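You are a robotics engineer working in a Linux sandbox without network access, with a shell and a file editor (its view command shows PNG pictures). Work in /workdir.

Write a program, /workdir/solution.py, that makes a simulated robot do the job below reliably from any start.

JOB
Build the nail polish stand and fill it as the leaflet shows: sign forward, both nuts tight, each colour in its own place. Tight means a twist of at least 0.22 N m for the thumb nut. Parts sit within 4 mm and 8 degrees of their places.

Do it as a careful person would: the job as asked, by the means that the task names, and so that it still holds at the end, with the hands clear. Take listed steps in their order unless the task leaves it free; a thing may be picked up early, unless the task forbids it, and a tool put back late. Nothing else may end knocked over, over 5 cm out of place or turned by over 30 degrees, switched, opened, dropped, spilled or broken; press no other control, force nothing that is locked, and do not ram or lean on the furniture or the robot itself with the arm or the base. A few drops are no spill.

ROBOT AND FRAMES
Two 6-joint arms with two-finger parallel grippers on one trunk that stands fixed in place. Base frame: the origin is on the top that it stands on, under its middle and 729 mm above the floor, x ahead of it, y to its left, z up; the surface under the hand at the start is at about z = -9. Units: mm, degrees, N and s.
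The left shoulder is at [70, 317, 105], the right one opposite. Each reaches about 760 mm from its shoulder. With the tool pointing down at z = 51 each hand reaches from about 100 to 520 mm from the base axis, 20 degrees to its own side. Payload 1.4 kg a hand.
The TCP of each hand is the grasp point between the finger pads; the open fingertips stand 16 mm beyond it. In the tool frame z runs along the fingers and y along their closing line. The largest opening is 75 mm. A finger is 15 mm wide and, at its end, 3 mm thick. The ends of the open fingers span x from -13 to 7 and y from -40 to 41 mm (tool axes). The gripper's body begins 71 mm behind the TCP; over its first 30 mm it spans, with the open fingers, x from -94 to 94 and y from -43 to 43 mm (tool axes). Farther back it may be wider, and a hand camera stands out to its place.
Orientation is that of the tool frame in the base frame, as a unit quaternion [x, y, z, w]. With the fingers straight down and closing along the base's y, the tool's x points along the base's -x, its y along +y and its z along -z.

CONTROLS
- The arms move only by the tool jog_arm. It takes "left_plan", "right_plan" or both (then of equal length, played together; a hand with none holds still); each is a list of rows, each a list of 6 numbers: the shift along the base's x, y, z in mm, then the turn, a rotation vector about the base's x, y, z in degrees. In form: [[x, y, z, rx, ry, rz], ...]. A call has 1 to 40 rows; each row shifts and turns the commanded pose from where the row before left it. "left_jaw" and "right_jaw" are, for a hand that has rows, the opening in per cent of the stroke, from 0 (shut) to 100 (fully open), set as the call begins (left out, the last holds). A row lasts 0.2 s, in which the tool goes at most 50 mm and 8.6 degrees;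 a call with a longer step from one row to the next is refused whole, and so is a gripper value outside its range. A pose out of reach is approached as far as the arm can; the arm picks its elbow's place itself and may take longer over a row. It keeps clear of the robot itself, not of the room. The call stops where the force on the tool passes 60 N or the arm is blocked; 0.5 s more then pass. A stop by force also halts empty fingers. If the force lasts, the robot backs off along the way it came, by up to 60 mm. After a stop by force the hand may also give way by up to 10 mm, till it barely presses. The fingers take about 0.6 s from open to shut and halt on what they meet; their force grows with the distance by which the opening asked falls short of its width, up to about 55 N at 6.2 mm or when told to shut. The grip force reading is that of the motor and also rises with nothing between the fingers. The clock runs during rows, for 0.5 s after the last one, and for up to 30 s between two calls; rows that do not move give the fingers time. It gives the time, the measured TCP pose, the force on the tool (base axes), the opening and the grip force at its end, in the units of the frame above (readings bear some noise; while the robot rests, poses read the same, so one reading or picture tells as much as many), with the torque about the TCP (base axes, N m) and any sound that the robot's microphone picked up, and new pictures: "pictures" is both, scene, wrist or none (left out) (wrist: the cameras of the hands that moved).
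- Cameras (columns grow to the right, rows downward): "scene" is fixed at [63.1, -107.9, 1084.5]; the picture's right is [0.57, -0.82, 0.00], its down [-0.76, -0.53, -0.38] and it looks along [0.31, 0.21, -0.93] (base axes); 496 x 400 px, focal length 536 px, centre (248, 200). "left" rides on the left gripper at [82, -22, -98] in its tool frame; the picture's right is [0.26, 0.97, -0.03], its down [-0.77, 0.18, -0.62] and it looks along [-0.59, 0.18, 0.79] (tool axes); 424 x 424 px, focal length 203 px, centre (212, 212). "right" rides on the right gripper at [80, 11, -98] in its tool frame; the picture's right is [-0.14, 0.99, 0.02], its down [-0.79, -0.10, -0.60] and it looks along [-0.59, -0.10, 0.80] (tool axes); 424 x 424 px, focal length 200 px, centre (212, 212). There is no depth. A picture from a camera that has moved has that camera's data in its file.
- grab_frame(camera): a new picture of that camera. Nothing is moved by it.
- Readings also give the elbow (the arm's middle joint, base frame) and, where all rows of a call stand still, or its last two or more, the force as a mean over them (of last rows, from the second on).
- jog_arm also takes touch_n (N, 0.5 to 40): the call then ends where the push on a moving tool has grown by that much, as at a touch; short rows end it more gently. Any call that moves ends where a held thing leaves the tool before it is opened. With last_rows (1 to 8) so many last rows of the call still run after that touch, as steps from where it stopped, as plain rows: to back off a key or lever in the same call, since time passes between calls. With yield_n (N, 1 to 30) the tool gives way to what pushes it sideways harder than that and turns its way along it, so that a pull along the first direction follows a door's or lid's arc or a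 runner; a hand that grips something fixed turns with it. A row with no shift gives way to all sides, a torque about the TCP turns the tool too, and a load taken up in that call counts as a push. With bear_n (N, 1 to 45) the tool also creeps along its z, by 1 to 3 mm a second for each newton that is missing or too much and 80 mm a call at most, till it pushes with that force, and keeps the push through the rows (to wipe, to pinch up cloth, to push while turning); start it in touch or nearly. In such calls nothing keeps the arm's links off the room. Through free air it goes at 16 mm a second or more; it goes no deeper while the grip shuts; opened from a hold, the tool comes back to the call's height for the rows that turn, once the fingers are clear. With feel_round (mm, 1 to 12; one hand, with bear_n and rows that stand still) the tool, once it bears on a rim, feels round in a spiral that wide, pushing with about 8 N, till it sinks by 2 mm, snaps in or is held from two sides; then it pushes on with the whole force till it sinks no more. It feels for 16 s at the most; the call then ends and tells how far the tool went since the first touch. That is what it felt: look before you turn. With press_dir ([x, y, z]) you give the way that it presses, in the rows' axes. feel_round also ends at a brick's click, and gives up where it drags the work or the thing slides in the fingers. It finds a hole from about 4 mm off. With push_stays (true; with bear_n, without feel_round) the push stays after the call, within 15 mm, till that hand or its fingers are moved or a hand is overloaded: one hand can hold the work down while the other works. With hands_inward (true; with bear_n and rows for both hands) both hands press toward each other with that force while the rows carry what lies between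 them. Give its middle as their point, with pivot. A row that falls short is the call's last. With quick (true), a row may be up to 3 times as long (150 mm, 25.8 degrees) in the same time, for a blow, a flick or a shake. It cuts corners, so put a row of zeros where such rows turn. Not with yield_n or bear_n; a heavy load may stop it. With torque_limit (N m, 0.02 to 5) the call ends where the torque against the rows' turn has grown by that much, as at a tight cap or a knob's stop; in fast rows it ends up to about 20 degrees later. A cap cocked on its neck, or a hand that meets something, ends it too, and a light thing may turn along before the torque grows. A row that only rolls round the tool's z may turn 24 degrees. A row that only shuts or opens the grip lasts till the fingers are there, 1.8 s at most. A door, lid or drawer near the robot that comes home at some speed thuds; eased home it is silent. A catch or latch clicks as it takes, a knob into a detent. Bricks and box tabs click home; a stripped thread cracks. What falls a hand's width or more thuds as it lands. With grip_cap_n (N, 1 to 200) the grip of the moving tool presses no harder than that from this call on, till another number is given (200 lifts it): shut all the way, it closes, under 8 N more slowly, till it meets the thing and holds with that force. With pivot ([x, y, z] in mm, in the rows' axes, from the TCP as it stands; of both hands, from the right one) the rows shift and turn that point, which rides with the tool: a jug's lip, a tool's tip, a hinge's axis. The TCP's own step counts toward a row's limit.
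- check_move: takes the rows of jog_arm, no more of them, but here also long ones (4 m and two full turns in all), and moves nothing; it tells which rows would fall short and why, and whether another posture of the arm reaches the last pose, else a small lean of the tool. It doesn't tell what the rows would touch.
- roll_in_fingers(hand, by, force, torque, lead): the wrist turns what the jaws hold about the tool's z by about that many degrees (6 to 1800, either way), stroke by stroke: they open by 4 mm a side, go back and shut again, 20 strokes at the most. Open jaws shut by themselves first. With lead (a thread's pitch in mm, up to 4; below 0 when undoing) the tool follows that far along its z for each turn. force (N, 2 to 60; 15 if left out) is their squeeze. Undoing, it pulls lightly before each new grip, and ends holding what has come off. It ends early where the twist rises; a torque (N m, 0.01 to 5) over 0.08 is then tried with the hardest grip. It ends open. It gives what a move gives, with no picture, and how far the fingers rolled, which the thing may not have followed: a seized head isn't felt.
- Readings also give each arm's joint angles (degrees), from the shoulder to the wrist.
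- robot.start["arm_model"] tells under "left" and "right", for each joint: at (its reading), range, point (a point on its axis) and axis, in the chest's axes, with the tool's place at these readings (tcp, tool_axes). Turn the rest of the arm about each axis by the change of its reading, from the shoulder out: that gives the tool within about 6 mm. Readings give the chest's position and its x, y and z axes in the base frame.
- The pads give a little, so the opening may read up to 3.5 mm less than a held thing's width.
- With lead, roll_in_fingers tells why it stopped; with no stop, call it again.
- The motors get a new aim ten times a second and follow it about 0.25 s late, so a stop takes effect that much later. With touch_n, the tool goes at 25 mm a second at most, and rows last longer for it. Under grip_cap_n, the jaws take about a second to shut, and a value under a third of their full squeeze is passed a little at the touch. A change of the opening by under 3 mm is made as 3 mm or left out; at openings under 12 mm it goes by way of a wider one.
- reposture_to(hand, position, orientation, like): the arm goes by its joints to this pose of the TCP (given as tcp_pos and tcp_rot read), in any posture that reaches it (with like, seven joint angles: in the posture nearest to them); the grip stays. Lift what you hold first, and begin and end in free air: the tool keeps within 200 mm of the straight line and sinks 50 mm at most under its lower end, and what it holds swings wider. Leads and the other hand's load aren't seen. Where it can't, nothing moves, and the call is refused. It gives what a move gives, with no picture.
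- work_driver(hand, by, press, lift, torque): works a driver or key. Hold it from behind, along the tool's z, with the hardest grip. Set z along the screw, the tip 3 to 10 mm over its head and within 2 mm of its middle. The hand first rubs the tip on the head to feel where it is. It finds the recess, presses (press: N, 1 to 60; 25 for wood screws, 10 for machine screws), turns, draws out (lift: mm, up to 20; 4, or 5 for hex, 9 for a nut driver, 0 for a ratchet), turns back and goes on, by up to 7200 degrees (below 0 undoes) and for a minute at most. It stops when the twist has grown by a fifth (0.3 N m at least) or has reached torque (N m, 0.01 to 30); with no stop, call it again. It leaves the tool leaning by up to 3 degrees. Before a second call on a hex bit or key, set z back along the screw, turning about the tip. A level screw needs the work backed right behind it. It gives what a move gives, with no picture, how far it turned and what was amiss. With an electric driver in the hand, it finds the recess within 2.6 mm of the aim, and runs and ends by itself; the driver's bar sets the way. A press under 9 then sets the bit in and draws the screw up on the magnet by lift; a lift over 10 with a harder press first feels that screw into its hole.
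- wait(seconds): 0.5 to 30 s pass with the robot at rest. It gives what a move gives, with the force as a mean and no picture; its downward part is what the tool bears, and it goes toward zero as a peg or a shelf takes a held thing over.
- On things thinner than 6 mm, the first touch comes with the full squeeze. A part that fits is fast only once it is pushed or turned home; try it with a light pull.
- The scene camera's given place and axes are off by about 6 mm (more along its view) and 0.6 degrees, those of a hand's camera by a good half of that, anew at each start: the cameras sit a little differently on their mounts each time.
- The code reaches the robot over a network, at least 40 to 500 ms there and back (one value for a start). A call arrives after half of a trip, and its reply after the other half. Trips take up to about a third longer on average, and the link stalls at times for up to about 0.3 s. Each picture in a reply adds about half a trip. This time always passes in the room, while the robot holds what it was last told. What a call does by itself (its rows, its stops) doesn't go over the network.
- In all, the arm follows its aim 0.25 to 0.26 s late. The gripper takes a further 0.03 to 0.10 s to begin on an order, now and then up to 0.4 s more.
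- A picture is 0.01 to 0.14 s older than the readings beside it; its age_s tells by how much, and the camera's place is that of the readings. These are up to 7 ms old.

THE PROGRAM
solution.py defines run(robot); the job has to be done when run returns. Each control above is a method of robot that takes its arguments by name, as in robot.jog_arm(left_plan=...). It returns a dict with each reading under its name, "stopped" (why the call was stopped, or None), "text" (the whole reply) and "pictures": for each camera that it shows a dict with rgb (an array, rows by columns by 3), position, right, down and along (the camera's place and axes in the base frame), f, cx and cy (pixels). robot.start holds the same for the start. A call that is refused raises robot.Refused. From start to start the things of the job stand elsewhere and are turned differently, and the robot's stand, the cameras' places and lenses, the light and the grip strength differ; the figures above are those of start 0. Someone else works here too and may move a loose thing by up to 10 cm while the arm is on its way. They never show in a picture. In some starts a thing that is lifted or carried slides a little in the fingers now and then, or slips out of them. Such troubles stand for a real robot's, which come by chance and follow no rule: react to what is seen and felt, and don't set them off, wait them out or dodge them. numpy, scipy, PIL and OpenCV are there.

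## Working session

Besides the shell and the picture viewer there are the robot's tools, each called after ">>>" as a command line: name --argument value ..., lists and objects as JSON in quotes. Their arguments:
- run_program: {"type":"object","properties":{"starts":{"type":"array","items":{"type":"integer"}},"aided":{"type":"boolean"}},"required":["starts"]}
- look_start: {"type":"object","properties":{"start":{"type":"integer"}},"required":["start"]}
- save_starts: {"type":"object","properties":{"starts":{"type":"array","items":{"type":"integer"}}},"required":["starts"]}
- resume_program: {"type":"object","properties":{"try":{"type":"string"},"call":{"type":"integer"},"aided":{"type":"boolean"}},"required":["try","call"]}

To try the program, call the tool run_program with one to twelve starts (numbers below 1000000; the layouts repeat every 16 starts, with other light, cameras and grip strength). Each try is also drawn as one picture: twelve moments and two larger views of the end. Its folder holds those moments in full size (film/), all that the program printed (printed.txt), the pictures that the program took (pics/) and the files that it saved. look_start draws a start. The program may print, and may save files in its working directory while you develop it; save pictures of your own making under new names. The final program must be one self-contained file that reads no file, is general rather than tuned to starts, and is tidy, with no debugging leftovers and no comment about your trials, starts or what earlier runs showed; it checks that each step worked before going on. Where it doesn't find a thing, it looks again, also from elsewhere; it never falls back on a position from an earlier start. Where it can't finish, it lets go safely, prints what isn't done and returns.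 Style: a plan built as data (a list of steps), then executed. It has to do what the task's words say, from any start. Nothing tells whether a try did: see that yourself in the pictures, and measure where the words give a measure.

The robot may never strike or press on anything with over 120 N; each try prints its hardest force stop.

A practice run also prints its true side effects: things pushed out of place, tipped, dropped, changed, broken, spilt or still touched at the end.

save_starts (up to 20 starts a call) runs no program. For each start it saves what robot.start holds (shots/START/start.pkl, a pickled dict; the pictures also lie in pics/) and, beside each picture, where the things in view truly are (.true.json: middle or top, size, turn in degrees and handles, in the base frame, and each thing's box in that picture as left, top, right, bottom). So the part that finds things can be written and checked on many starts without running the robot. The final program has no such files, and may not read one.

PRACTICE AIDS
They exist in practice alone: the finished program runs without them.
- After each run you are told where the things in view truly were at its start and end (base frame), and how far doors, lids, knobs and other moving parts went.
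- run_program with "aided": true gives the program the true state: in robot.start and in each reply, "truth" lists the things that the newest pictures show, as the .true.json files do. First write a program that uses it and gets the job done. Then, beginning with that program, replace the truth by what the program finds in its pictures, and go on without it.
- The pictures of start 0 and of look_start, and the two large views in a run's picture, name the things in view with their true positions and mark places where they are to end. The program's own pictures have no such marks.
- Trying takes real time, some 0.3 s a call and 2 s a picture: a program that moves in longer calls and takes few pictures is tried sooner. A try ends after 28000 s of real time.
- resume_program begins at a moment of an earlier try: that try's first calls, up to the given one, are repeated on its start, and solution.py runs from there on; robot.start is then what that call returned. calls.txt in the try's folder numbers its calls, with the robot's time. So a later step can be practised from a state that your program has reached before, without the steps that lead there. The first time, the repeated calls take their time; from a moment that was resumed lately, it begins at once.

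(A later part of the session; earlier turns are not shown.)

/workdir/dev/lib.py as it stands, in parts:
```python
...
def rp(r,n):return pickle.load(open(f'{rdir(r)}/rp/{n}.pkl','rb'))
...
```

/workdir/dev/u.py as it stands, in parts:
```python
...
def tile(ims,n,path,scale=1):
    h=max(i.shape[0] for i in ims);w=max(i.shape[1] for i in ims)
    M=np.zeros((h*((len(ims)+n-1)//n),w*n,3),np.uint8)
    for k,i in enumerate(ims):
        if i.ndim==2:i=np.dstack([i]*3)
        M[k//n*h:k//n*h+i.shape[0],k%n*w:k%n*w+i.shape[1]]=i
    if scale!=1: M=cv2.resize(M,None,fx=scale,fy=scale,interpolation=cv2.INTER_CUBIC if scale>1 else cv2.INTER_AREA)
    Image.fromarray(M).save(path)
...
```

```bash
cd /workdir && cat src/arms.py
```

```text
# ---------------------------------------------------------------- driving the joints

FULLY_OPEN = 75.0


class Failed(Exception):
    """A step did not work out."""


class Stopped(Failed):
    """The robot ended a move early."""


class NoWay(Failed):
    """An arm cannot go where it should."""


def tool_at(side, q):
    return chain(side, q)[-1]


def paced(side, waypoints, millimetres=40.0, degrees=6.5):
    """Joint angles, row by row, along straight lines between waypoints, easing in and out."""
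    rows = []
    for a, b in zip(waypoints, waypoints[1:]):
        poses = [tool_at(side, a + (b - a) * t) for t in np.linspace(0, 1, 6)]
        steps = np.array([difference(B, A) for A, B in zip(poses, poses[1:])]).reshape(-1, 2, 3)
        need = 5 * (np.linalg.norm(steps, axis=2) / (millimetres, degrees)).max()
        shares = np.ones(1) if need < 0.3 else np.r_[0.3, np.ones(math.ceil(max(need - 0.6, 0))), 0.3]
        rows += [a + (b - a) * t for t in np.cumsum(shares) / shares.sum()]
    return rows


class Friction:
    """By how much each joint trails its command: a bias, a lag against its way of turning and a sag with reach."""

    def __init__(self):
        self.state = np.c_[np.zeros(6), [0.28, 0.48, 0.5, 0.4, 0.48, 0.46], [0, -0.4, -0.1, 0, 0, 0]]
        self.covariance = np.tile(np.diag([0.15 ** 2, 0.12 ** 2, 0.2 ** 2]), (6, 1, 1))
        self.way = np.zeros(6)

    def _terms(self, q):
        return np.c_[np.ones(6), self.way, np.full(6, (q[1] - 5) / 30)]

    def lead(self, q, turn):
        """How far the command has to lead the joints after they turn by this much more."""
        self.way = np.clip(self.way + turn / 0.15, -1, 1)
        return (self.state * self._terms(q)).sum(1)

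    def learn(self, q, lag, turned):
        self.covariance[:, 0, 0] += 0.02 ** 2 + 0.0008 * min(turned.max(), 40)
        self.covariance[:, 1, 1] += 0.01 ** 2
        for joint in np.flatnonzero((turned > 0.3) & (np.abs(self.way) == 1)):
            row = self._terms(q)[joint]
            gain = self.covariance[joint] @ row / (row @ self.covariance[joint] @ row + 0.2 ** 2)
            self.state[joint] += gain * np.clip(lag[joint] - row @ self.state[joint], -1, 1)
            self.covariance[joint] -= np.outer(gain, row @ self.covariance[joint])


class Drive:
    """The robot's controls in terms of joint angles, with what was last commanded and read."""

    def __init__(self, robot, scene):
        self.robot, self.scene = robot, scene
        self.q = {side: read_joints(robot.start, side) for side in SIDES}
        self.command = dict(self.q)
        self._note(robot.start)

    def _note(self, reply):
        self.reply = reply
        for side in SIDES:
            q = read_joints(reply, side)
            if np.abs(q - self.q[side]).max() > 0.3:
                self.scene.arm_moved(side, np.abs(q - self.q[side]).max())
            self.q[side] = q

    def play(self, paths, opening=None, look=(), **options):
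        """Command rows of joint angles for one or both arms; gives the shots of the cameras in look."""
        paths = {side: [self.command[side]] + list(paths.get(side, [])) for side in {*paths, *look}}
        stops = [np.array([path[min(k, len(path) - 1)] for path in paths.values()])
                 for k in range(max(map(len, paths.values())) + bool(look))]

        def steps(start, end):
            return np.array([difference(tool_at(side, b), tool_at(side, a)) for side, a, b in zip(paths, start, end)])

        aims = stops[:1]
        for start, end in zip(stops, stops[1:]):
            pieces = int((np.linalg.norm(steps(start, end).reshape(-1, 2, 3), axis=2) / (45, 8.05)).max()) + 1
            aims += list(np.linspace(start, end, pieces + 1)[1:])
        for side, width in (opening or {}).items():
            options[side + "_jaw"] = float(np.clip(100 * width / FULLY_OPEN, 0, 100))
        while len(aims) > 1:
            some, aims = aims[:41], aims[40:]
            rows = np.array([steps(start, end) for start, end in zip(some, some[1:])]).round(4)
            plans = {side + "_plan": rows[:, n].tolist() for n, side in enumerate(paths)}
            if np.ptp(some, axis=0).max() > 5 and "fall short" in (verdict := self.robot.check_move(**plans)["text"]):
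                raise NoWay(verdict)
            if look and len(aims) < 2:
                options["pictures"] = "wrist"
            self._note(self.robot.jog_arm(**plans, **options))
            halted = [side for side in paths if self.reply["stopped"] or side + " hand out of reach" in self.reply["text"]]
            self.command.update({side: self.q[side] if side in halted else q for side, q in zip(paths, some[-1])})
            if halted:
                raise Stopped(self.reply["stopped"] or "the %s hand is out of reach" % halted[0])
        return [Shot(self.reply, side, self.scene.calibration) for side in look]


# ---------------------------------------------------------------- one arm among the things

HOME = {"left": np.array([30.0, -28, 6, -14, 0, 0]), "right": np.array([-10.0, -28, 6, -14, 0, 0])}
LEVERS = np.radians([450, 450, 400, 280, 200, 130])  # mm that the hand goes for each degree
TRAVEL_GAP, ARMS_GAP = 16.0, 36.0


class Arm:
    def __init__(self, side, drive, scene):
        self.side, self.drive, self.scene = side, drive, scene
        self.calibration = scene.calibration[side]
        self.friction = Friction()
        self.random = np.random.default_rng(len(side))
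        self.held = self.other = self.grasp = self.way_out = self.taken = None
        self.balked = []

    @property
    def q(self):
        return self.drive.q[self.side]

    @property
    def width(self):
        return self.drive.reply[self.side + "_width"]

    @property
    def tool(self):
        return self.calibration.tool(self.q)[0]

    def carrying(self, T, height=0.0):
        """The tool pose that brings the held thing so far above a pose."""
        return shifted(T, EZ * height) @ inv(self.held.T)

    def solids(self, q=None):
        solids = arm_solids(self.calibration, self.q if q is None else q, self.width)
        return solids + ([(self.held.shape, solids[-1][1] @ self.held.T)] if self.held else [])

    def room(self, without=(), more=()):
        """What the arm must keep clear of, apart from the other arm."""
        things = [(thing.shape, thing.T) for thing in self.scene.things if not thing.holder and thing not in without]
        feet = [(LINK_SHAPES[0], calibration.foot) for calibration in self.scene.calibration.values()]
        return Obstacles(things + self.scene.fixtures + feet + list(more))

    def balls(self, width=None):
        balls = hand_balls(self.width if width is None else width, self.calibration.mount)
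        return np.vstack([balls, moved_balls(self.held.T, self.held.shape.balls())]) if self.held else balls

    def gap(self, q, room, balls):
        frames = self.calibration.frames(q)
        links = np.vstack([moved_balls(frames[link], some) for link, some in LINK_BALLS.items()])
        return min(room.gap(moved_balls(frames[-1], balls)), room.gap(links))

    def route(self, goal, width=None):
        """Waypoints from here to the goal that keep clear of everything."""
        room, balls = self.room(more=self.other.solids()), self.balls(width)
        ends = np.array([self.q, goal])
        end_gaps = np.array([self.gap(q, room, balls) for q in ends])

        def spare(q):
            away = np.linalg.norm((q - ends) * LEVERS, axis=1)
            wanted = min(care * TRAVEL_GAP, (end_gaps - 1.5 + 0.06 * care ** 2 * away).min())
            return self.gap(q, room, balls) - wanted

        @functools.lru_cache(None)
        def is_free(i, j):
            length, gone = np.abs(nodes[j] - nodes[i]) @ LEVERS, 3.0
            while gone < length:
                left = spare(nodes[i] + (nodes[j] - nodes[i]) * gone / length)
                if left < 0:
                    return False
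                gone += 8 + left
            return True

        def scattered(count):
            """Joint angles straight above both ends, then such as lie around those found so far."""
            if count and len(nodes) == 2:
                for q, height in itertools.product(ends, (15, 32, 52, 75, 100)):
                    yield self.calibration.roughly_for(shifted(self.calibration.tool(q)[0], EZ * height))[0]
            for _ in range(count):
                a, b = (nodes[k] for k in self.random.integers(min(len(nodes), 30), size=2))
                spread = self.random.normal((0, -12, -8, 0, 0, 0), (8, 8, 8, 10, 12, 15)) * self.random.uniform(0.2, 1.4)
                yield a + (b - a) * max(0, self.random.uniform(-0.5, 0.5)) + spread

        nodes = list(ends)
        for count, care in ((0, 1), (40, 1), (80, 0.85), (160, 0.65)):
            is_free.cache_clear()
            for q in scattered(count):
                q = np.clip(q, JOINT_LOW + 2, JOINT_HIGH - 2)
                if q[2] > -55 and spare(q) > 0:
                    nodes.append(q)
            lengths = spatial.distance.squareform(spatial.distance.pdist(np.array(nodes) * LEVERS)) + 60
            for _ in range(3 * len(nodes)):
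                before = sparse.csgraph.dijkstra(lengths, indices=0, return_predecessors=True)[1]
                if before[1] < 0:
                    break
                way = [1]
                while way[0]:
                    way.insert(0, before[way[0]])
                blocked = next((pair for pair in zip(way, way[1:]) if not is_free(*sorted(pair))), None)
                if blocked is None:
                    return [nodes[i] for i in way]
                lengths[blocked] = lengths[blocked[::-1]] = 0
        raise NoWay("the %s arm has no free way" % self.side)

    def follow(self, path, opening=None, look=(), touching=False, **options):
        """Go along joint readings."""
        passed = [self.q] + path
        commands = [q + self.friction.lead(q, q - before) for before, q in zip(passed, path)]
        shots = self.drive.play({self.side: commands}, None if opening is None else {self.side: opening}, look, **options)
        if not touching:
            log("fr", self.side[0], *self.q, *(commands[-1] - self.q), *self.friction.way, *(path[-1] - self.q), *(path[-1] - passed[max(len(passed) - 4, 0)]), file="friction.txt")  # DEV
            self.friction.learn(self.q, commands[-1] - self.q, np.ptp(passed, axis=0))
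        return shots

    def go(self, goal, opening=None, look=()):
        """Go through free air to joint readings while the other arm stays where it is."""
        waypoints = self.route(goal, max(self.width, opening or 0))
        log("travel", self.side, goal, len(waypoints))  # DEV
        return self.follow(paced(self.side, waypoints, 28 if self.held else 36), opening, look)

    def travel(self, goal, opening=None, look=()):
        """Go through free air to joint readings or to a tool pose; the other arm makes way if it has to."""
        goal = self.calibration.readings_for(goal) if np.ndim(goal) == 2 else goal
        if self.gap(goal, Obstacles(self.other.solids()), self.balls(max(self.width, opening or 0))) < ARMS_GAP - 4:
            self.other.go_home()
        for make_way in (self.other.go_home, self.go_home):
            with contextlib.suppress(NoWay):
                return self.go(goal, opening, look)
            log("NOWAY", self.side)  # DEV
            make_way()
        return self.go(goal, opening, look)

    def return_to(self, T):
        """Come back to a tool pose after making way."""
        if np.linalg.norm(difference(self.tool, T)) > 25:
            self.travel(T)

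    def go_home(self):
        if np.abs(self.q - HOME[self.side]).max() > 3:
            try:
                self.go(HOME[self.side])
            except NoWay:
                self.other.go(HOME[self.other.side])
                self.go(HOME[self.side])

    def line(self, start, end, step):
        """Joint readings along the straight way between two tool poses."""
        change = difference(end, start)
        count = math.ceil(max(np.linalg.norm(change[:3]) / step, np.linalg.norm(change[3:]) / 4, 0.1))
        return [self.calibration.readings_for(nudged(start, change * k / count)) for k in range(1, count + 1)]

    def move(self, T, step=12.0, **options):
        return self.follow(self.line(self.tool, T, step), **options)

    def lift(self, height, step):
        """Go straight up, and once more if friction keeps the hand back."""
        goal = shifted(self.tool, EZ * height)
        self.move(goal, step)
        short = goal[2, 3] - self.tool[2, 3]
        if short > 4:
            self.move(shifted(goal, EZ * min(short, 10)), step)

    def dip(self, start, end, **options):
        """Go back to one pose and from there to another, so that every joint's friction is known."""
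        top, rest = self.calibration.readings_for(start), self.line(start, end, 2.5)
        return self.follow([top, top + 0.4 * np.sign(top - rest[-1]), top] + rest, **options)

    def settle(self, T, away, within=1.3):
        """Come to a tool pose from a little way off, till the TCP is within so many mm of it."""
        for attempt in range(6):
            log("  settle", difference(self.tool, T))  # DEV
            if np.linalg.norm(difference(self.tool, T)[:3] * (1, 1, 0.6)) < within + 0.2 * attempt:
                break
            self.dip(shifted(T, 4 * unit(away)), T)
        if np.linalg.norm(difference(self.tool, T)[:3]) > within + 3.5:
            raise Failed("the %s hand does not get there" % self.side)

    @contextlib.contextmanager
    def trying(self, T):
        """Note a tool pose as one that has not worked, if what is done at it fails."""
        self.balked.append(T)
        yield
        self.balked.pop()

    def misgiving(self, T):
        """The extra cost of a tool pose like those that have not worked."""
        return sum(3 * math.exp(-np.sum((difference(T, other) / 28) ** 2)) for other in self.balked)

    def grip(self, opening, look=(), **options):
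        """Move the fingers while the arm keeps its command."""
        return self.drive.play({self.side: [self.drive.command[self.side]]}, {self.side: opening}, look, **options)

    def look(self):
        return self.drive.play({}, look=[self.side])

    def viewpoint(self, points, others=(), unlike=(), elevation=40.0, reach=(120, 420), facing=(0, 0, 0)):
        """Joint readings from which the camera sees the points well, from another side than the eyes in unlike."""
        points = np.asarray(points, float)
        middle, balls = points.mean(0), self.balls()
        rooms = [(self.room(), 24)] + [(Obstacles(others), ARMS_GAP) for _ in others[:1]]
        blockers = [(thing.shape, thing.T) for thing in self.scene.things if not thing.holder] + list(others)
        mount, tools, choices = self.calibration.mount, [self.tool], []
        heading = math.degrees(math.atan2(*(middle - ARM_FOOT[self.side])[1::-1]))
        for yaw, lean, roll, far, x, y in self.random.uniform((-130, -25, -45, reach[0], -0.5, -0.75),
                                                              (130, 75, 45, reach[1], 0.5, -0.1), (2000, 6)):
            R = hand_turn(heading + yaw, lean, roll)
            tools.append(pose(middle - R @ apply(mount, far * unit((x, y, 1))), R))
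        for T in tools:
            q, margin = (self.q, 99) if T is tools[0] else self.calibration.roughly_for(T)
            if margin > 3 and q[2] > -42:
                camera = T @ mount
                local, toward = apply(inv(camera), points), unit(camera[:3, 3] - middle)
                framed = (np.abs(local[:, :2] / np.maximum(local[:, 2:], 1) - (0, -0.42)) < (0.8, 0.45)).all(1)
                cost = (max(np.linalg.norm(local.mean(0)), reach[0]) / 100 + abs(math.degrees(math.asin(toward[2])) - elevation) / 25
                        + 6 * (1 - framed.mean()) + sum(2.5 * (toward @ unit(eye - middle)) ** 4 for eye in unlike)
                        - 4 * toward @ facing + np.abs(q - self.q).max() / 200 + 0.6 * (q is not self.q))
                choices.append((cost, q, camera[:3, 3]))
        best = (np.inf, None)
        for cost, q, eye in sorted(choices, key=lambda choice: choice[0]):
            if cost < best[0] and all(self.gap(q, room, balls) > gap for room, gap in rooms):
                best = min(best, (cost + 4 * hidden(eye, points, blockers, 1).mean(), q), key=lambda choice: choice[0])
        return best[1]
```

```bash
cd /workdir && grep -n -A22 -e '^#548 ' -e '^#550 ' runs/032_start174/replies.txt | grep -v -e right_ -e chest | cut -c1-200; tail -12 runs/032_start174/calls.txt | cut -c1-400; ls runs/032_start174/pics | tail -8; cat dev/lib.py; cat dev/u.py
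```

```text
7876:#548 jog_arm {'left_plan': 1, 'pictures': 'wrist'}
7877-time_s: 999.0
7878-left_tcp_pos: [466.1, 26.3, 54.4]
7879-left_tcp_rot: [0.407, 0.89, -0.101, 0.179]
7880-left_force: [0.5, 0.1, -1.3]
7881-left_mean force: [-0.58, 0.14, -1.73]
7882-left_torque: [0.01, -0.03, -0.05]
7883-left_width: 23.2
7884-left_finger_force: 53.1
7885-left_joint angles: [32.5, 39.2, 0.0, 68.4, 50.3, 81.5, -15.1]
7886-left_elbow: [218.0, 200.0, 310.0]
7896-left joints allow a turn about the tool's z of: [100.0, -130.0]
7899:#550 jog_arm {'left_plan': 21}
7900-time_s: 1001.5
7901-left_tcp_pos: [524.2, 51.0, 188.6]
7902-left_tcp_rot: [0.504, 0.775, 0.183, 0.334]
7903-left_force: [0.3, 0.3, -1.9]
7904-left_torque: [-0.03, 0.02, -0.01]
7905-left_width: 0.0
7906-left_finger_force: 36.1
7907-left_joint angles: [37.9, 32.3, 0.0, 60.0, 48.1, 112.9, -36.5]
7908-left_elbow: [187.0, 201.1, 327.8]
7917-left joints allow a turn about the tool's z of: [80.0, -160.0]
7920-heard: thud
7921-stopped in row 8 (left hand): the held thing left the tool; the commanded pose is now the measured one
540 988.8 s jog_arm
541 990.4 s jog_arm
542 992.2 s jog_arm
543 993.8 s jog_arm
544 994.8 s jog_arm
545 994.9 s check_move
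546 996.9 s jog_arm
547 998.3 s jog_arm
548 999.0 s jog_arm
549 999.5 s check_move
550 1001.5 s jog_arm
551 1003.7 s jog_arm
600_left.json
600_left.png
603_left.json
603_left.png
603_right.json
603_right.png
603_scene.json
603_scene.png
import os;os.environ['OPENBLAS_NUM_THREADS']='1'
import sys
from u import *
for f in 'kin calib shape edges estimate hand parts arms find colours scene grasps job'.split():exec(compile(open(f'/workdir/src/{f}.py').read(),f'/workdir/src/{f}.py','exec'))
cv2.setNumThreads(1)
def draw(E,v,things=None,s=2,crop=None):
    v.refresh();im=cv2.resize(v.rgb,None,fx=s,fy=s,interpolation=cv2.INTER_CUBIC)
    for t in things or E.things:
        m=E.match(v,t,2)
        if not len(m.points):continue
        m.equations(t.pose_in(v),.6)
        for p,e in zip(m.pixels,m.miss):cv2.circle(im,tuple(np.round((p+.5)*s-.5).astype(int)),1,(0,255,0) if abs(e)<.5 else (0,80,255) if abs(e)<1 else (255,0,0),-1)
    return im[::-1,::-1]
log=lambda *a:None
show=lambda *a:None
def mkarms(E,start):
    D=Drive(type('R',(),dict(start=start)),E);A=[Arm(s,D,E) for s in SIDES];A[0].other=A[1];A[1].other=A[0];return D,A
def views(E,S):
    for v in S:v.refresh()
    return [dict(rgb=v.rgb,f=v.f,C=inv(E.base.T)@v.camera) for v in S]
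import ast
def replies(run):
    out={}
    for blk in open(glob.glob(f'/workdir/runs/{run}*/replies.txt')[0]).read()[1:].split('\n#'):
        d={}
        for l in blk.split('\n')[1:]:
            if ': ' in l:
                k,v=l.split(': ',1)
                try:d[k]=ast.literal_eval(v)
                except Exception:pass
        out[int(blk.split()[0])]=d
    return out
_s=open('/workdir/dev/prelude.py').read()
exec(_s[:_s.index('def log(')]+_s[_s.index('class _P'):])
def rdir(r):return glob.glob('/workdir/runs/'+(r.replace('_','_start') if '_' in r and 'start' not in r else r+'*'))[0]
def ck(r,n):return restore(f'{rdir(r)}/ck/{n}.pkl')
def rp(r,n):return pickle.load(open(f'{rdir(r)}/rp/{n}.pkl','rb'))
def pic(run,name):
    p=json.load(open(f'{rdir(run)}/pics/{name}.json'));p['rgb']=np.array(Image.open(f'{rdir(run)}/pics/{name}.png'))[...,:3];return p
log=lambda *a,**k:None
record=checkpoint=lambda *a:None
def tr(r,n):return restore(f"{rdir(r)}/tr/{n}.pkl")
import pickle,json,numpy as np,cv2
from PIL import Image
np.set_printoptions(precision=2,suppress=True,linewidth=160)
def shot(i): return pickle.load(open(f'/workdir/shots/{i}/start.pkl','rb'))
def ray(p,u,v): 
    d=np.array(p['along'])+np.array(p['right'])*(u-p['cx'])/p['f']+np.array(p['down'])*(v-p['cy'])/p['f']; return np.array(p['position']),d
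def hit(p,u,v,z):
    o,d=ray(p,u,v); return o+d*(z-o[2])/d[2]
def tile(ims,n,path,scale=1):
    h=max(i.shape[0] for i in ims);w=max(i.shape[1] for i in ims)
    M=np.zeros((h*((len(ims)+n-1)//n),w*n,3),np.uint8)
    for k,i in enumerate(ims):
        if i.ndim==2:i=np.dstack([i]*3)
        M[k//n*h:k//n*h+i.shape[0],k%n*w:k%n*w+i.shape[1]]=i
    if scale!=1: M=cv2.resize(M,None,fx=scale,fy=scale,interpolation=cv2.INTER_CUBIC if scale>1 else cv2.INTER_AREA)
    Image.fromarray(M).save(path)
def proj(v,P):
    L=(P-v['C'][:3,3])@v['C'][:3,:3];return L[...,:2]/np.maximum(L[...,2:],1e-3)*v['f']+211.5
def ortho(V,o,a,b,ra,rb,s=5,n=1,skip=0,grid=10,both=False):
    o,a,b=map(np.array,(o,a,b));A,B=np.meshgrid(np.arange(ra[0],ra[1],1/s),np.arange(rb[1],rb[0],-1/s));P=o+A[...,None]*a+B[...,None]*b
    nn=np.cross(a,b);sc=[]
    for v in V:
        p=P[::20,::20];uv=proj(v,p);d=v['C'][:3,3]-p;r=np.linalg.norm(d,axis=-1);c=d@nn/r
        if both:c=abs(c)
        sc.append((((uv>0)&(uv<[424,215])).all(-1)).mean()**3*np.mean(c/r**2))
    ims=[cv2.remap(V[i]['rgb'],proj(V[i],P).astype(np.float32),None,cv2.INTER_CUBIC) for i in np.argsort(sc)[::-1][skip:skip+n]]
    im=np.median(ims,0).astype(np.uint8)
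    for x in range(int(np.ceil(ra[0]/grid))*grid,ra[1],grid):
        c=int((x-ra[0])*s);im[::6,c]=(0,255,255);cv2.putText(im,str(x),(c+1,10),0,.35,(0,0,255))
    for y in range(int(np.ceil(rb[0]/grid+.01))*grid,rb[1],grid):
        c=int((rb[1]-y)*s);im[c,::6]=(0,255,255);cv2.putText(im,str(y),(0,c-1),0,.35,(0,0,255))
    return im
def crops(V,p,half,n=8,size=260,minv=230):
    p=np.array(p,float);c=[]
    for v in V:
        uv=proj(v,p);d=np.linalg.norm(v['C'][:3,3]-p)
        if (uv>15).all() and uv[0]<409 and uv[1]<minv:c.append((d/v['f'],v))
    c.sort(key=lambda a:a[0]);ims=[]
    for _,v in c[:n]:
        z=p-v['C'][:3,3];z/=np.linalg.norm(z);a=np.cross(z,[0,0,1]);a/=np.linalg.norm(a);b=np.cross(a,z)
        g=np.linspace(-half,half,size);A,B=np.meshgrid(g,-g);im=cv2.remap(v['rgb'],proj(v,p+A[...,None]*a+B[...,None]*b).astype(np.float32),None,cv2.INTER_CUBIC)
        for t in range(-int(half//5)*5,int(half),5):
            k=int((t+half)/2/half*(size-1));im[-6:,k]=(0,255,255);im[k,:6]=(0,255,255)
        cv2.putText(im,'el%d'%np.degrees(np.arcsin(-z[2])),(8,12),0,.4,(0,0,255));ims.append(im)
    return ims
import glob
def slog(n): return pickle.load(open(glob.glob(f'/workdir/runs/0[01][09]_start{n}/log.pkl')[0],'rb'))
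```

View /workdir/runs/032_start174/film.png

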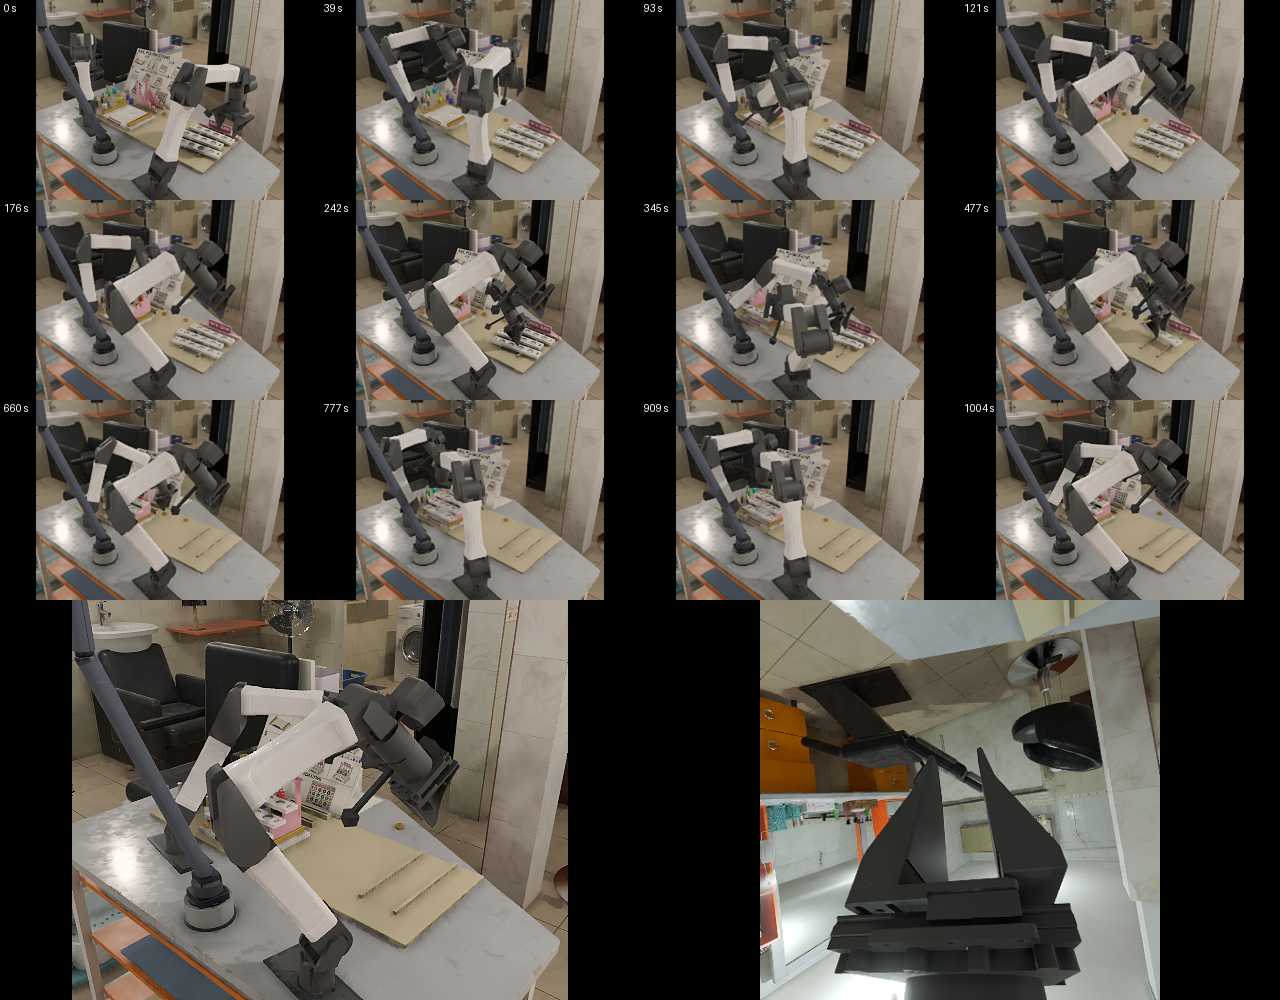

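```bash
cd /workdir/dev && python - <<'E'
from lib import *
ims=[rp('032_174',548)['pictures']['left']['rgb'][::-1,::-1]]
d=rp('032_174',551)['pictures']
ims+=[d['left']['rgb'][::-1,::-1], d['right']['rgb'][::-1,::-1], d['scene']['rgb']]
tile(ims,2,'/workdir/v/a.png',1.3)
E
```

```text
(no output)
```

View /workdir/v/a.png

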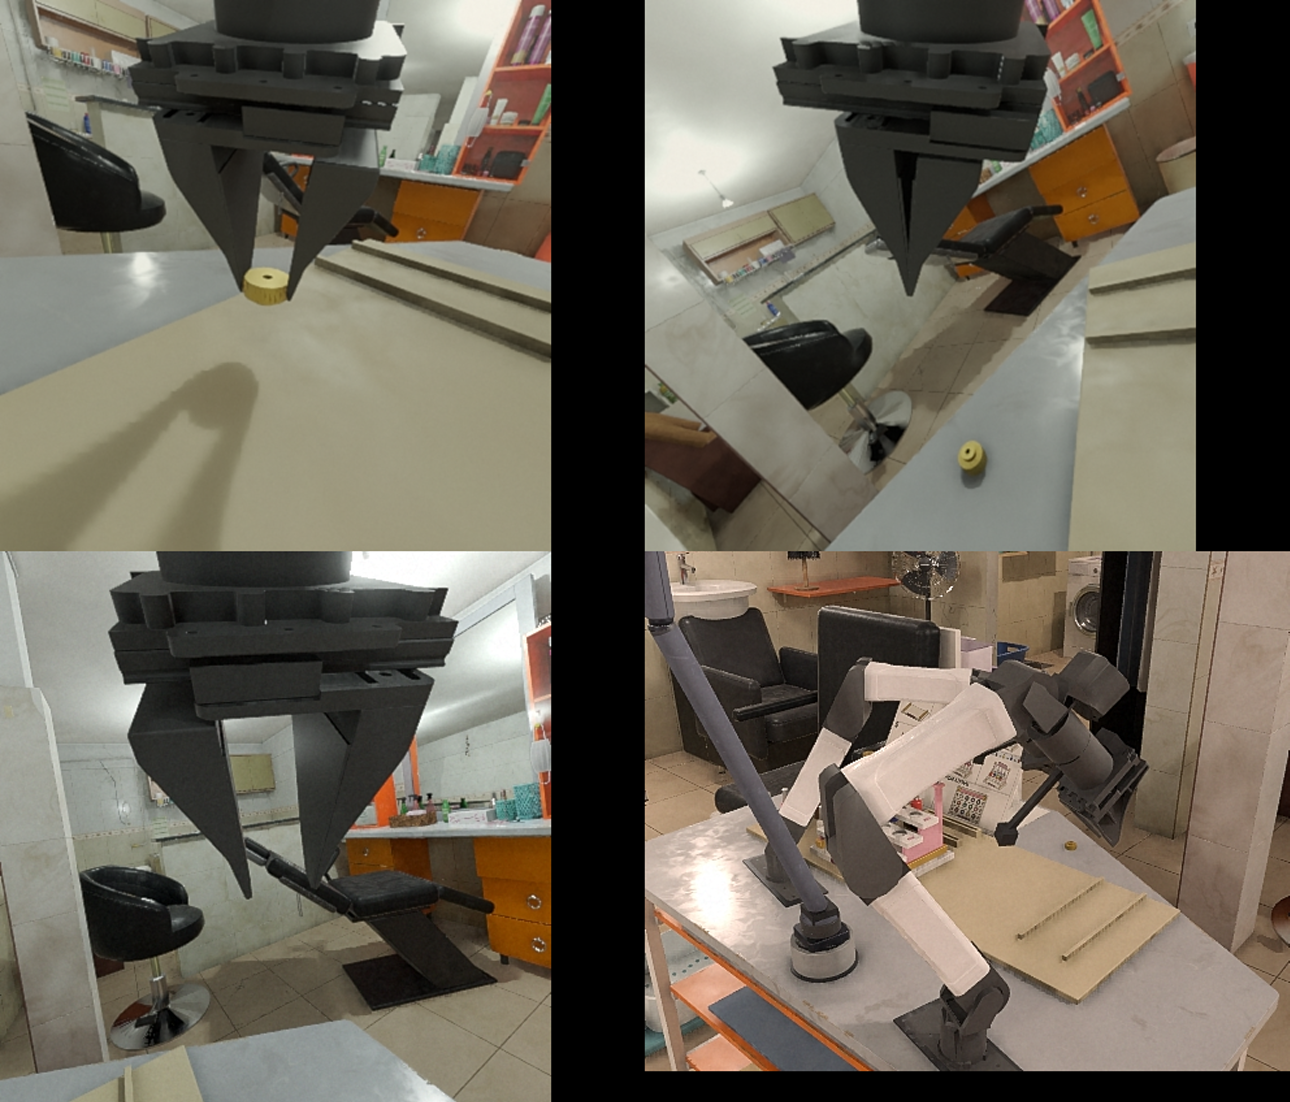

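```bash
cd /workdir && cat src/scene.py src/parts.py
```

```text
# ---------------------------------------------------------------- the scene

BOARD_AREA = ((-125, -600), (250, 345))
FREE_AREA = ((-104, -545), (210, 319))
FALLEN = {"side": [pose((0, 70 * way, 3), rot(EX * 90 * way)) for way in (-1, 1)], "shelf": [], "sign": [],
          "nut": [pose((0, 0, 14), rot(EX * 180))], "bottle": [pose((-25, 0, 13.3), rot(EY * 90))]}
LYING_ANYHOW = (8, 8, 3, 4, 4, 6)
RESTING = (6, 6, 1.5, 1, 1, 5)
AT_REST = (2, 2, 0.7, 0.7, 0.7, 1.5)
IN_HAND = (1.5, 0.4, 1.5, 0.7, 2.5, 0.7)
PLAY = {"side": (0.3, 0.2, 0.1, 0.8, 0.05, 0.1), "shelf": (0.5, 0.6, 0.2, 0.1, 0.4, 0.2),
        "sign": (0.6, 1.2, 0.3, 0.1, 1.5, 0.3), "nut": (0.6, 1.2, 0.5, 0.3, 0.3, 0.3)}
SHAPES = {"side": SIDE, "shelf": SHELF, "sign": SIGN, "nut": NUT, "bottle": BOTTLE}
COUNTS = {"side": 2, "shelf": 3, "sign": 1, "nut": 2, "bottle": 12}
# The share of a part's edges that has to be seen for it to count as found, and as still being there.
SUPPORT_TO_FIND = {"side": 0.5, "shelf": 0.6, "sign": 0.55, "nut": 0.62, "bottle": 0.6}
SUPPORT_TO_KEEP = {"side": 0.55, "shelf": 0.6, "sign": 0.48, "nut": 0.55, "bottle": 0.45}
# Tries at aligning a shot: the swing of the first joint within its play, the slide of the stand, the schedule.
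ALIGNMENTS = ((0, 0, ROUGH[:3]), (0, 0, COARSE), (-0.7, 0, COARSE), (0.7, 0, COARSE), (0, 4, COARSE))


def share(support):
    return support[0] / (support[1] + 20)


def turns(count):
    return [pose(rotation=rot(EZ * angle)) for angle in np.arange(count) * 360 / count]


def nearest_shots(shots, point, count=8):
    seeing = [shot for shot in shots if shot.inside(shot.project(point), -20)]
    return sorted(seeing, key=lambda shot: np.linalg.norm(shot.camera[:3, 3] - point)
                  * (2 - sample(clear_of_hand(shot), shot.project([point]))[0]))[:count]


class Scene(Estimate):
    """The stand and the loose parts."""

    def __init__(self, start):
        super().__init__(start)
        self.base = self.bench = None
        self.support, self.mirages = {}, []

    def on_stand(self, x=0.0, y=0.0, z=0.0):
        return self.base.T @ pose((x, y, z))

    def all(self, name, loose=False):
        return [thing for thing in self.things if thing.name == name and not (loose and thing.seat)]

    def calibrate(self, shots):
        """Calibrate both arms from many shots and find the base in them."""
        untaught = self.covariance.copy()
        for side, calibration in self.calibration.items():
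            calibration.mount = shifted(calibration.mount, mount_shift([shot for shot in shots if shot.side == side]))
        self.update(shots[:8], [], FINE[1:], fingers=True)
        for shot in shots:
            shot.maps.clear()
            shot.refresh()
        features, with_fingers = [features_of(shot) for shot in shots], self.covariance
        for tolerance, scales in ((0.2, (8, 4, 2, 1)), (0.012, (1, 0.6))):
            self.covariance = with_fingers.copy()
            bundle = Bundle(shots, feature_tracks(shots, features, tolerance))
            self.update(shots, [], [(0, scale, False) for scale in scales], bundle)
        guesses = [by_colour(shots, BASE, pose(), [10], pose(EZ * z), ((100, -300), (550, 500)), np.arange(-90, 90, 4), 1)[0]
                   for z in range(-6, 50, 9)]
        base = Thing("base", BASE, max(guesses, key=lambda guess: guess[0])[1])
        self.covariance = untaught
        if share(self.try_fit(shots, base, WIDE[1:], (20, 20, 20, 1.5, 1.5, 5))) < 0.3:
            raise Failed("the base is not in sight")
        base.T, base.seat, self.base = pose(base.T[:3, 3], rot(EZ * yaw_of(base.T))), (0, 0, 0), base
        self.doubt(base, (30, 30, 30, 0.01, 0.01, 5))
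        self.update(shots, [base], WIDE[1:], bundle, fingers=True)
        self.anchor(base)
        self.bench = base.T
        self.fixtures = [(BENCH, self.bench), (LEAFLET, self.bench @ LEAFLET_POSE), (MAST, pose())]

    def ground(self, area, step=2.5):
        """A grid over an area of the bench, each cell at the height of the broad top there."""
        cells = grid(*area, step) + EZ * TABLE_TOP
        for shape, T in [(BENCH, self.bench)] + [(thing.shape, thing.T) for thing in self.things if not thing.holder]:
            local = apply(inv(T) @ self.bench, cells)
            for solid in shape.solids[shape.solids[:, 3:5].min(1) > 20]:
                over = (np.abs(local - solid[:3]) < solid[3:6])[..., :2].all(-1)
                cells[over, 2] = np.maximum(cells[over, 2], solid[2] + solid[5] + T[2, 3] - self.bench[2, 3])
        return cells

    def candidates(self, shots, name, rest, area):
        """Poses at which a part of this kind may be in this rest pose, the likeliest first."""
        board, shape, upright = shifted(self.bench, EZ * BOARD_TOP), SHAPES[name], abs(rest[2, 2]) > 0.9
        if name in ("nut", "bottle"):
            others = [(thing.shape, thing.T) for thing in self.things if not thing.holder] + self.fixtures
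            guesses = by_edges(shots, shape, [turn @ rest for turn in turns(1 if upright else 36)], self.bench,
                               self.ground(area), others, 400)
        elif name == "side":
            guesses = by_colour(shots, shape, rest, (35, 60, 100) if upright else (5,), board, area, np.arange(0, 360, 5), 12)
        else:
            levels = (10,) if name == "shelf" else (5, 30)
            guesses = [(score, T @ pose(EY * along)) for lift in (10, 0) for score, T in
                       by_colour(shots, shape, rest, levels, shifted(board, EZ * lift), area, np.arange(-90, 90, 4), 12)
                       for along in (0, -14, 14)]
        return [T for _, T in sorted(guesses, key=lambda guess: -guess[0])]

    def missing(self, name):
        return COUNTS[name] - len(self.all(name))

    def merit(self, shots, thing, sigma):
        """Fit a thing that is only suspected; gives how well the shots bear it out."""
        if self.overlaps(thing):
            return 0
        schedule = {"side": ROUGH, "shelf": WIDE[1:], "sign": WIDE[1:]}.get(thing.name, FINE)
        support = self.try_fit(nearest_shots(shots, thing.middle), thing, schedule, sigma)
        mirage = any(np.linalg.norm(difference(thing.T, T)) < 15 for T in self.mirages)
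        return 0 if mirage or self.overlaps(thing) else share(support)

    def suspects(self, shots, name, area, rests, sigma, count=48):
        """Things of a kind that the shots may show in an area, the likeliest first."""
        things = []
        for rest in rests:
            guesses = (Thing(name, SHAPES[name], T) for T in self.candidates(shots, name, rest, area))
            things += itertools.islice(itertools.filterfalse(self.overlaps, guesses), count)
        merits = {thing: self.merit(shots, thing, sigma) for thing in things}
        return sorted((thing for thing in things if merits[thing] > 0.4), key=merits.get, reverse=True)

    def find(self, shots, name, area):
        """Take up the parts of a kind as they are laid out, as far as the shots show them."""
        sigma = LYING_ANYHOW if name == "side" else RESTING
        for thing in self.suspects(shots, name, area, [pose()], sigma):
            if self.missing(name) and self.merit(shots, thing, sigma) > SUPPORT_TO_FIND[name]:
                self.doubt(thing, sigma)
                support = self.update(nearest_shots(shots, thing.middle), [thing], FINE[1:])
                log("found", name, (inv(self.base.T) @ thing.T)[:3, 3], rotvec(inv(self.base.T) @ thing.T), share(support[thing]))  # DEV

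    def stand_seen(self):
        """Whether the last shots leave the stand where it was."""
        good, total = sum((support for thing, support in self.support.items() if thing.seat), np.zeros(2))
        log("stand", good, total, file="stand.txt")  # DEV
        return good > 0.42 * (total - 100)

    def find_stand(self, shots):
        """Find the stand after it has been moved, with all that is on it."""
        before, fits = self.base.T, []
        parts = {thing: inv(before) @ thing.T for thing in self.things if thing.seat}
        guesses = by_colour(shots, BASE, pose(), [10], before, ((-130, -130), (130, 130)), np.arange(-60, 61, 4), 6)
        for T in [before] + [T @ pose(EX * along) for _, T in guesses for along in (0, -12, 12)]:
            self.move_stand(parts, T)
            fits.append((share(self.try_fit(shots, self.base, WIDE[1:], (20, 20, 0.1, 0.01, 0.01, 8))), self.base.T))
        self.move_stand(parts, max(fits, key=lambda fit: fit[0])[1])
        log("STAND", difference(self.base.T, before), [fit[0] for fit in fits])  # DEV
        self.shaken(4)
        self.support = self.update(shots, [thing for thing in self.things if not thing.holder], ROUGH)

    @staticmethod
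    def move_stand(parts, T):
        for thing, on_base in parts.items():
            thing.T = T @ on_base

    def face_sign(self, shots, sign):
        """Turn the sign's frame so that its front is the lettered face; gives whether that was so already."""
        front, back = (lettering(shots, sign.T @ turn) for turn in turns(2))
        log("lettering", front, back)  # DEV
        if back > front:
            sign.T = sign.T @ turns(2)[1]
        return back <= front

    def note_looks(self, shots, things):
        """Note the colours of the bottles and the lettered face of the sign."""
        for thing in things:
            if thing.name == "sign":
                self.face_sign(shots, thing)
            elif thing.name == "bottle":
                thing.tone = thing.tone + sum(body_tone(shot, thing.pose_in(shot), self.blockers(shot, thing)) for shot in shots)

    def bottles_by_colour(self):
        bottles = self.all("bottle")
        return dict(zip(name_colours([bottle.tone[:3] / bottle.tone[3] for bottle in bottles], IN_BOTTLE)[0], bottles))

    def free_places(self, thing, random, count=150):
        """Poses at which a thing can be set down on the board or its battens; a side needs a slot."""
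        if thing.name == "side":
            slots = [self.on_stand(*seat) for seat in SEATS["side"]]
            others = [other.T[:3, 3] for other in self.all("side") if other is not thing]
            yield from (T for T in slots if all(np.linalg.norm(T[:3, 3] - other) > 30 for other in others))
            return
        others = Obstacles([(other.shape, other.T) for other in self.things if other is not thing and not other.holder]
                           + self.fixtures)
        rests = [pose()] + FALLEN["bottle"] * (thing.name == "bottle")
        for _ in range(40 * count):
            x, y, z, yaw = *random.uniform(*FREE_AREA), BOARD_TOP, random.uniform(0, 360)
            if thing.name in ("shelf", "sign") and random.random() < 0.04:
                x, y, z, yaw = (80, np.mean(BATTENS), BATTEN_TOP, 180 * (yaw > 180)) + random.uniform(-1, 1, 4) * (95, 30, 0, 20)
            place = pose((x, y, z), rot(EZ * yaw)) @ rests[random.integers(len(rests))]
            balls = moved_balls(place, thing.shape.balls())
            if z > BOARD_TOP or (balls[:, :2] > FREE_AREA[0]).all() and (balls[:, :2] < FREE_AREA[1]).all():
                balls[:, 2], balls[:, 3] = np.maximum(balls[:, 2], z + 16), 0
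                if others.gap(moved_balls(self.bench, balls)) > 15.5:
                    count -= 1
                    yield self.bench @ place
            if not count:
                break

    def overlaps(self, thing):
        solids = thing.shape.solids
        cores = moved_balls(thing.T, np.c_[solids[:, :3], 0.7 * solids[:, 3:6].min(1)])
        others = [(other.shape, other.T) for other in self.things if other is not thing and other.holder is None]
        return Obstacles(others + self.fixtures[thing.name == "side":]).gap(cores) < -1.7

    def true_seat(self, name, near, fit):
        """The pose of the seat near a pose, going by where the parts that carry it truly are."""
        def shift_at(point):
            part = min((thing for thing in self.things if thing.seat),
                       key=lambda thing: thing.shape.distance(apply(inv(thing.T), [point]))[0])
            return apply(part.T @ inv(self.on_stand(*part.seat)), point) - point

        T = min((self.on_stand(*seat) for seat in SEATS[name]), key=lambda T: np.linalg.norm((T - near)[:3, 3]))
        shifts = np.array([shift_at(point + EZ * fit.depth) for point in apply(T, fit.feet)])
        return nudged(T, np.r_[shifts.mean(0), 0, 0, math.degrees((shifts[0] - shifts[-1]) @ T[:3, 0] / (2 * RAIL_Y))])

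    def shaken(self, slide=0.2):
        """Allow for the stand sliding on the board, and for the seated parts moving within their play."""
        together = np.zeros((len(self.covariance), 3))
        for thing in self.things:
            if thing.seat:
                swing = np.r_[cross(EZ, (thing.T - self.base.T)[:3, 3]), np.degrees(EZ)] / 150
                together[thing.index:thing.index + 6] = slide * np.c_[np.eye(6, 2), swing]
                if thing.name in PLAY:
                    self.doubt(thing, PLAY[thing.name], self.base.T[:3, :3])
        self.covariance += together @ together.T

    def likely_poses(self, thing, shot):
        """Poses to start a fit from: the known one, then such as a nudge or a slip in the fingers gives."""
        T = thing.T
        if thing.holder is None:
            swung = [pose(thing.middle, rot(EZ * angle)) @ pose(-thing.middle) @ T for angle in (-8, 8, -16, 16)]
            slid = [shifted(T, far * turn[:3, 0]) for far in (2.5, 6) for turn in turns(6)]
            lengthwise = [T @ pose(EY * along) for along in (-14, 14) if thing.shape.half[1] > 100]
            return [T] + swung * int(T[2, 2] < 0.9) + slid + lengthwise
        down = unit(-shot.tool[thing.holder][0][2, :3] * (1, 0, 1))
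        angles = (0, -6, 6) if thing.name == "bottle" else (0, -6, 6, -14, 14, -25, 25)
        slips = sorted(itertools.product(range(-4, 30, 4), angles), key=lambda slip: abs(slip[0] - 1) + 2 * abs(slip[1]))
        return [pose(rotation=rot(EY * angle)) @ shifted(T, down * far) for far, angle in slips]

    def align(self, shots, without=None):
        """Bring new shots into line with the things at rest."""
        things, covariance = [thing for thing in self.things if not thing.holder and thing is not without], self.covariance
        self.support = dict.fromkeys(things, np.zeros(2))
        for shot in shots:
            begin, fits = self.saved(shot), []
            for swing, slide, schedule in ALIGNMENTS:
                begin()
                shot.slack[shot.side][0] += swing
                self.covariance = covariance.copy()
                if slide:
                    self.shaken(slide)
                support = self.update([shot], things, schedule)
                good, total = sum(support.values())
                fits.append((share((good, total)) - 0.02 * len(fits), self.saved(shot), support))
                if good > 0.76 * total - 15:
                    break
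            _, best, support = max(fits, key=lambda fit: fit[0])
            if len(fits) > 1: log("ALIGN", shot.side, np.array([fit[0] for fit in fits]), total)  # DEV
            best()
            self.support = {thing: self.support[thing] + support[thing] for thing in things}
        self.covariance = covariance
        for shot in shots:
            shot.refresh()

    def refit(self, shots, thing, sigma, least):
        """Look for a thing at its likely poses; gives whether it is at one."""
        before, best = thing.T, (least, None)
        for T, schedule in itertools.product(self.likely_poses(thing, shots[0]), (FINE, WIDE[1:] if thing.shape.colour else ROUGH)):
            thing.T = T
            good, total = self.try_fit(shots, thing, schedule, np.multiply(sigma, 2))
            unlikely = min(0.012 * np.linalg.norm(difference(thing.T, before)), 0.08)
            best = max(best, (good / (total + 4) - unlikely, thing.T), key=lambda pair: pair[0])
            if best[0] > (0.8 if schedule is FINE else 0.74):
                break
        thing.T = before if best[1] is None else best[1]
        log("track" if best[1] is not None else "LOST", thing.name, difference(thing.T, before), best[0], total)  # DEV
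        return best[1] is not None

    def track(self, shots, thing, sigma):
        """Measure a thing anew against the things around it; gives whether it is seen near its known pose."""
        record(self, shots, thing, sigma)  # DEV
        self.align(shots, thing)
        seen = self.refit(shots, thing, sigma, SUPPORT_TO_KEEP[thing.name])
        if seen:
            self.doubt(thing, sigma)
        others = [other for other in self.things if other is not thing and not other.holder
                  and not (thing.holder and other.name == "bottle")]
        self.support.update(self.update(shots, [thing] * seen + others, FINE[1:]))
        show(self, shots)  # DEV
        return seen

    def gone(self, shots, point, within=170):
        """The loose things near a point that the shots should show plainly, but don't."""
        doubtful = [thing for thing, (good, total) in self.support.items() if total > 40 and good < 0.3 * total
                    and not thing.seat and not thing.holder and np.linalg.norm(thing.T[:3, 3] - point) < within]
        return [thing for thing in doubtful if not self.refit(shots, thing, AT_REST, 0.44)]


# ---------------------------------------------------------------- the kit

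# The stand's frame lies on the middle of the base's top, with x to the back and y to the left.
BOARD_TOP, TABLE_TOP = -16.3, -28.3
BATTENS, BATTEN_TOP = (-392.5, -482.5), -6.3
RAIL_Y, RAIL_TOP = 100.0, 15.6
STEPS = ((35.0, 76.0), (-9.0, 51.0), (-53.0, 26.0))
TAB_TOP, STUD_X, POST_TOP, STUD_TOP = 14.0, 67.0, 146.0, 164.0
POCKETS_Y = (67.5, 22.5, -22.5, -67.5)
SHELF_TOP, POCKET_FLOOR, SIGN_BAR = 11.0, 4.0, 6.0
THREAD_START, PITCH = 157.0, 0.8
POCKETS = [(x, y, z + POCKET_FLOOR) for x, z in STEPS for y in POCKETS_Y]
SEATS = {"side": [(0, y, 0) for y in (RAIL_Y, -RAIL_Y)], "shelf": [(x, 0, z) for x, z in STEPS],
         "sign": [(STUD_X, 0, POST_TOP)], "nut": [(STUD_X, y, THREAD_START) for y in (RAIL_Y, -RAIL_Y)], "bottle": POCKETS}
LEAFLET_POSE = pose((248.2, 0, 0), rot(EY * 30))


def base_shape():
    shape = Shape("gold").box((-90.1, -119.8, -13.5), (89.2, 119.8, 0))
    shape.rectangle(-82.2, 0, 4.1, 50, 0, 0)
    for y in (-RAIL_Y, RAIL_Y):
        shape.box((-81.2, y - 9, 0), (81.2, y + 9, RAIL_TOP), face=6)
        shape.rectangle(0, y, 75.45, 3.2, RAIL_TOP, 14, face=6, hole=True)
    return shape


def side_shape():
    shape = Shape("pink").solid((59, -3, 0), (75, 3, POST_TOP)).post(STUD_X, 0, 2.3, POST_TOP, STUD_TOP)
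    shape.flank(STUD_X, 0, (2.2, POST_TOP + 3), (2.2, STUD_TOP - 2))
    corners = [(-75, 1), (75, 1), (75, POST_TOP), (59, POST_TOP)]
    for x, z in STEPS:
        corners += [(corners[-1][0], z), (x - 22, z)]
    shape.prism([(x, -3, z) for x, z in corners], -EY, 6)
    for x, z in STEPS:
        shape.edges = shape.edges[(np.abs(shape.edges[:, :3] - (x, 0, z)) > (9, 9, 1)).any(1)]
        shape.solid((x - 22, -3, 0), (75, 3, z)).solid((x - 8, -3, z), (x + 8, 3, z + 11.8))
        shape.solid((x - 6.6, -1.6, z), (x + 6.6, 1.6, z + TAB_TOP))
        shape.taper(x, (8, 3, z), (8, 3, z + 11.5))
        shape.taper(x, (8, 3, z + 11.5), (6.4, 1.4, z + TAB_TOP))
        shape.rectangle(x, 0, 6.4, 1.4, z + TAB_TOP, 3, face=3)
    return shape


def shelf_shape():
    shape = Shape("white").box((-21, -111, 0), (21, 111, SHELF_TOP))
    for y in POCKETS_Y:
        shape.ring((0, y, SHELF_TOP), 14.56, EZ, 7, hole=True)
    for y in (-RAIL_Y, RAIL_Y):
        shape.rectangle(0, y, 8.6, 3.6, SHELF_TOP, 11, hole=True)
    return shape


def sign_shape():
    shape = Shape("pink").box((-9, -111, 0), (9, 111, SIGN_BAR)).box((-2.5, -59.8, SIGN_BAR), (2.5, 59.8, 41.8))
    for y in (-RAIL_Y, RAIL_Y):
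        shape.ring((0, y, SIGN_BAR), 3.2, EZ, 6, hole=True)
    return shape


def nut_shape():
    shape = Shape("gold").post(0, 0, 12.5, 4, 14).post(0, 0, 6, 0, 4)
    shape.ring((0, 0, 14), 12.5, EZ, 10)
    shape.ring((0, 0, 14), 2.55, EZ, 10, hole=True)
    shape.ring((0, 0, 4), 12.5, -EZ, 10)
    shape.flank(0, 0, (12.5, 5), (12.5, 13))
    return shape


def bottle_shape():
    shape = Shape(None).post(0, 0, 13.3, 2, 31.5).post(0, 0, 10, 31.5, 35).post(0, 0, 7.2, 35, 50).post(0, 0, 6.5, 50, 69)
    shape.lathe(((12, 0), (13.8, 2.2), (13.8, 30), (13.3, 32.5), (8.8, 37.3)))
    shape.flank(0, 0, (7.7, 40), (6.8, 67))
    shape.ring((0, 0, 38.9), 7.6, -EZ, 30)
    shape.ring((0, 0, 69), 6.4, EZ, 30)
    return shape


def bench_shape():
    shape = Shape(None).solid((-600, -1500, -100), (900, 1200, TABLE_TOP))
    shape.solid((-112, -553, TABLE_TOP), (218, 327, BOARD_TOP))
    for x in (137, 199):
        shape.solid((x - 9, -93, BOARD_TOP), (x + 9, 69, 0))
    for y in BATTENS:
        shape.solid((-45, y - 4, BOARD_TOP), (218, y + 4, BATTEN_TOP))
    return shape


BASE, SIDE, SHELF, SIGN = base_shape(), side_shape(), shelf_shape(), sign_shape()
NUT, BOTTLE, BENCH = nut_shape(), bottle_shape(), bench_shape()
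LEAFLET = Shape(None).solid((0, -117, -30), (60, 303, 277))
MAST = Shape(None).post(0, 0, 35, -20, 1100).post(0, 0, 65, -20, 50)
```

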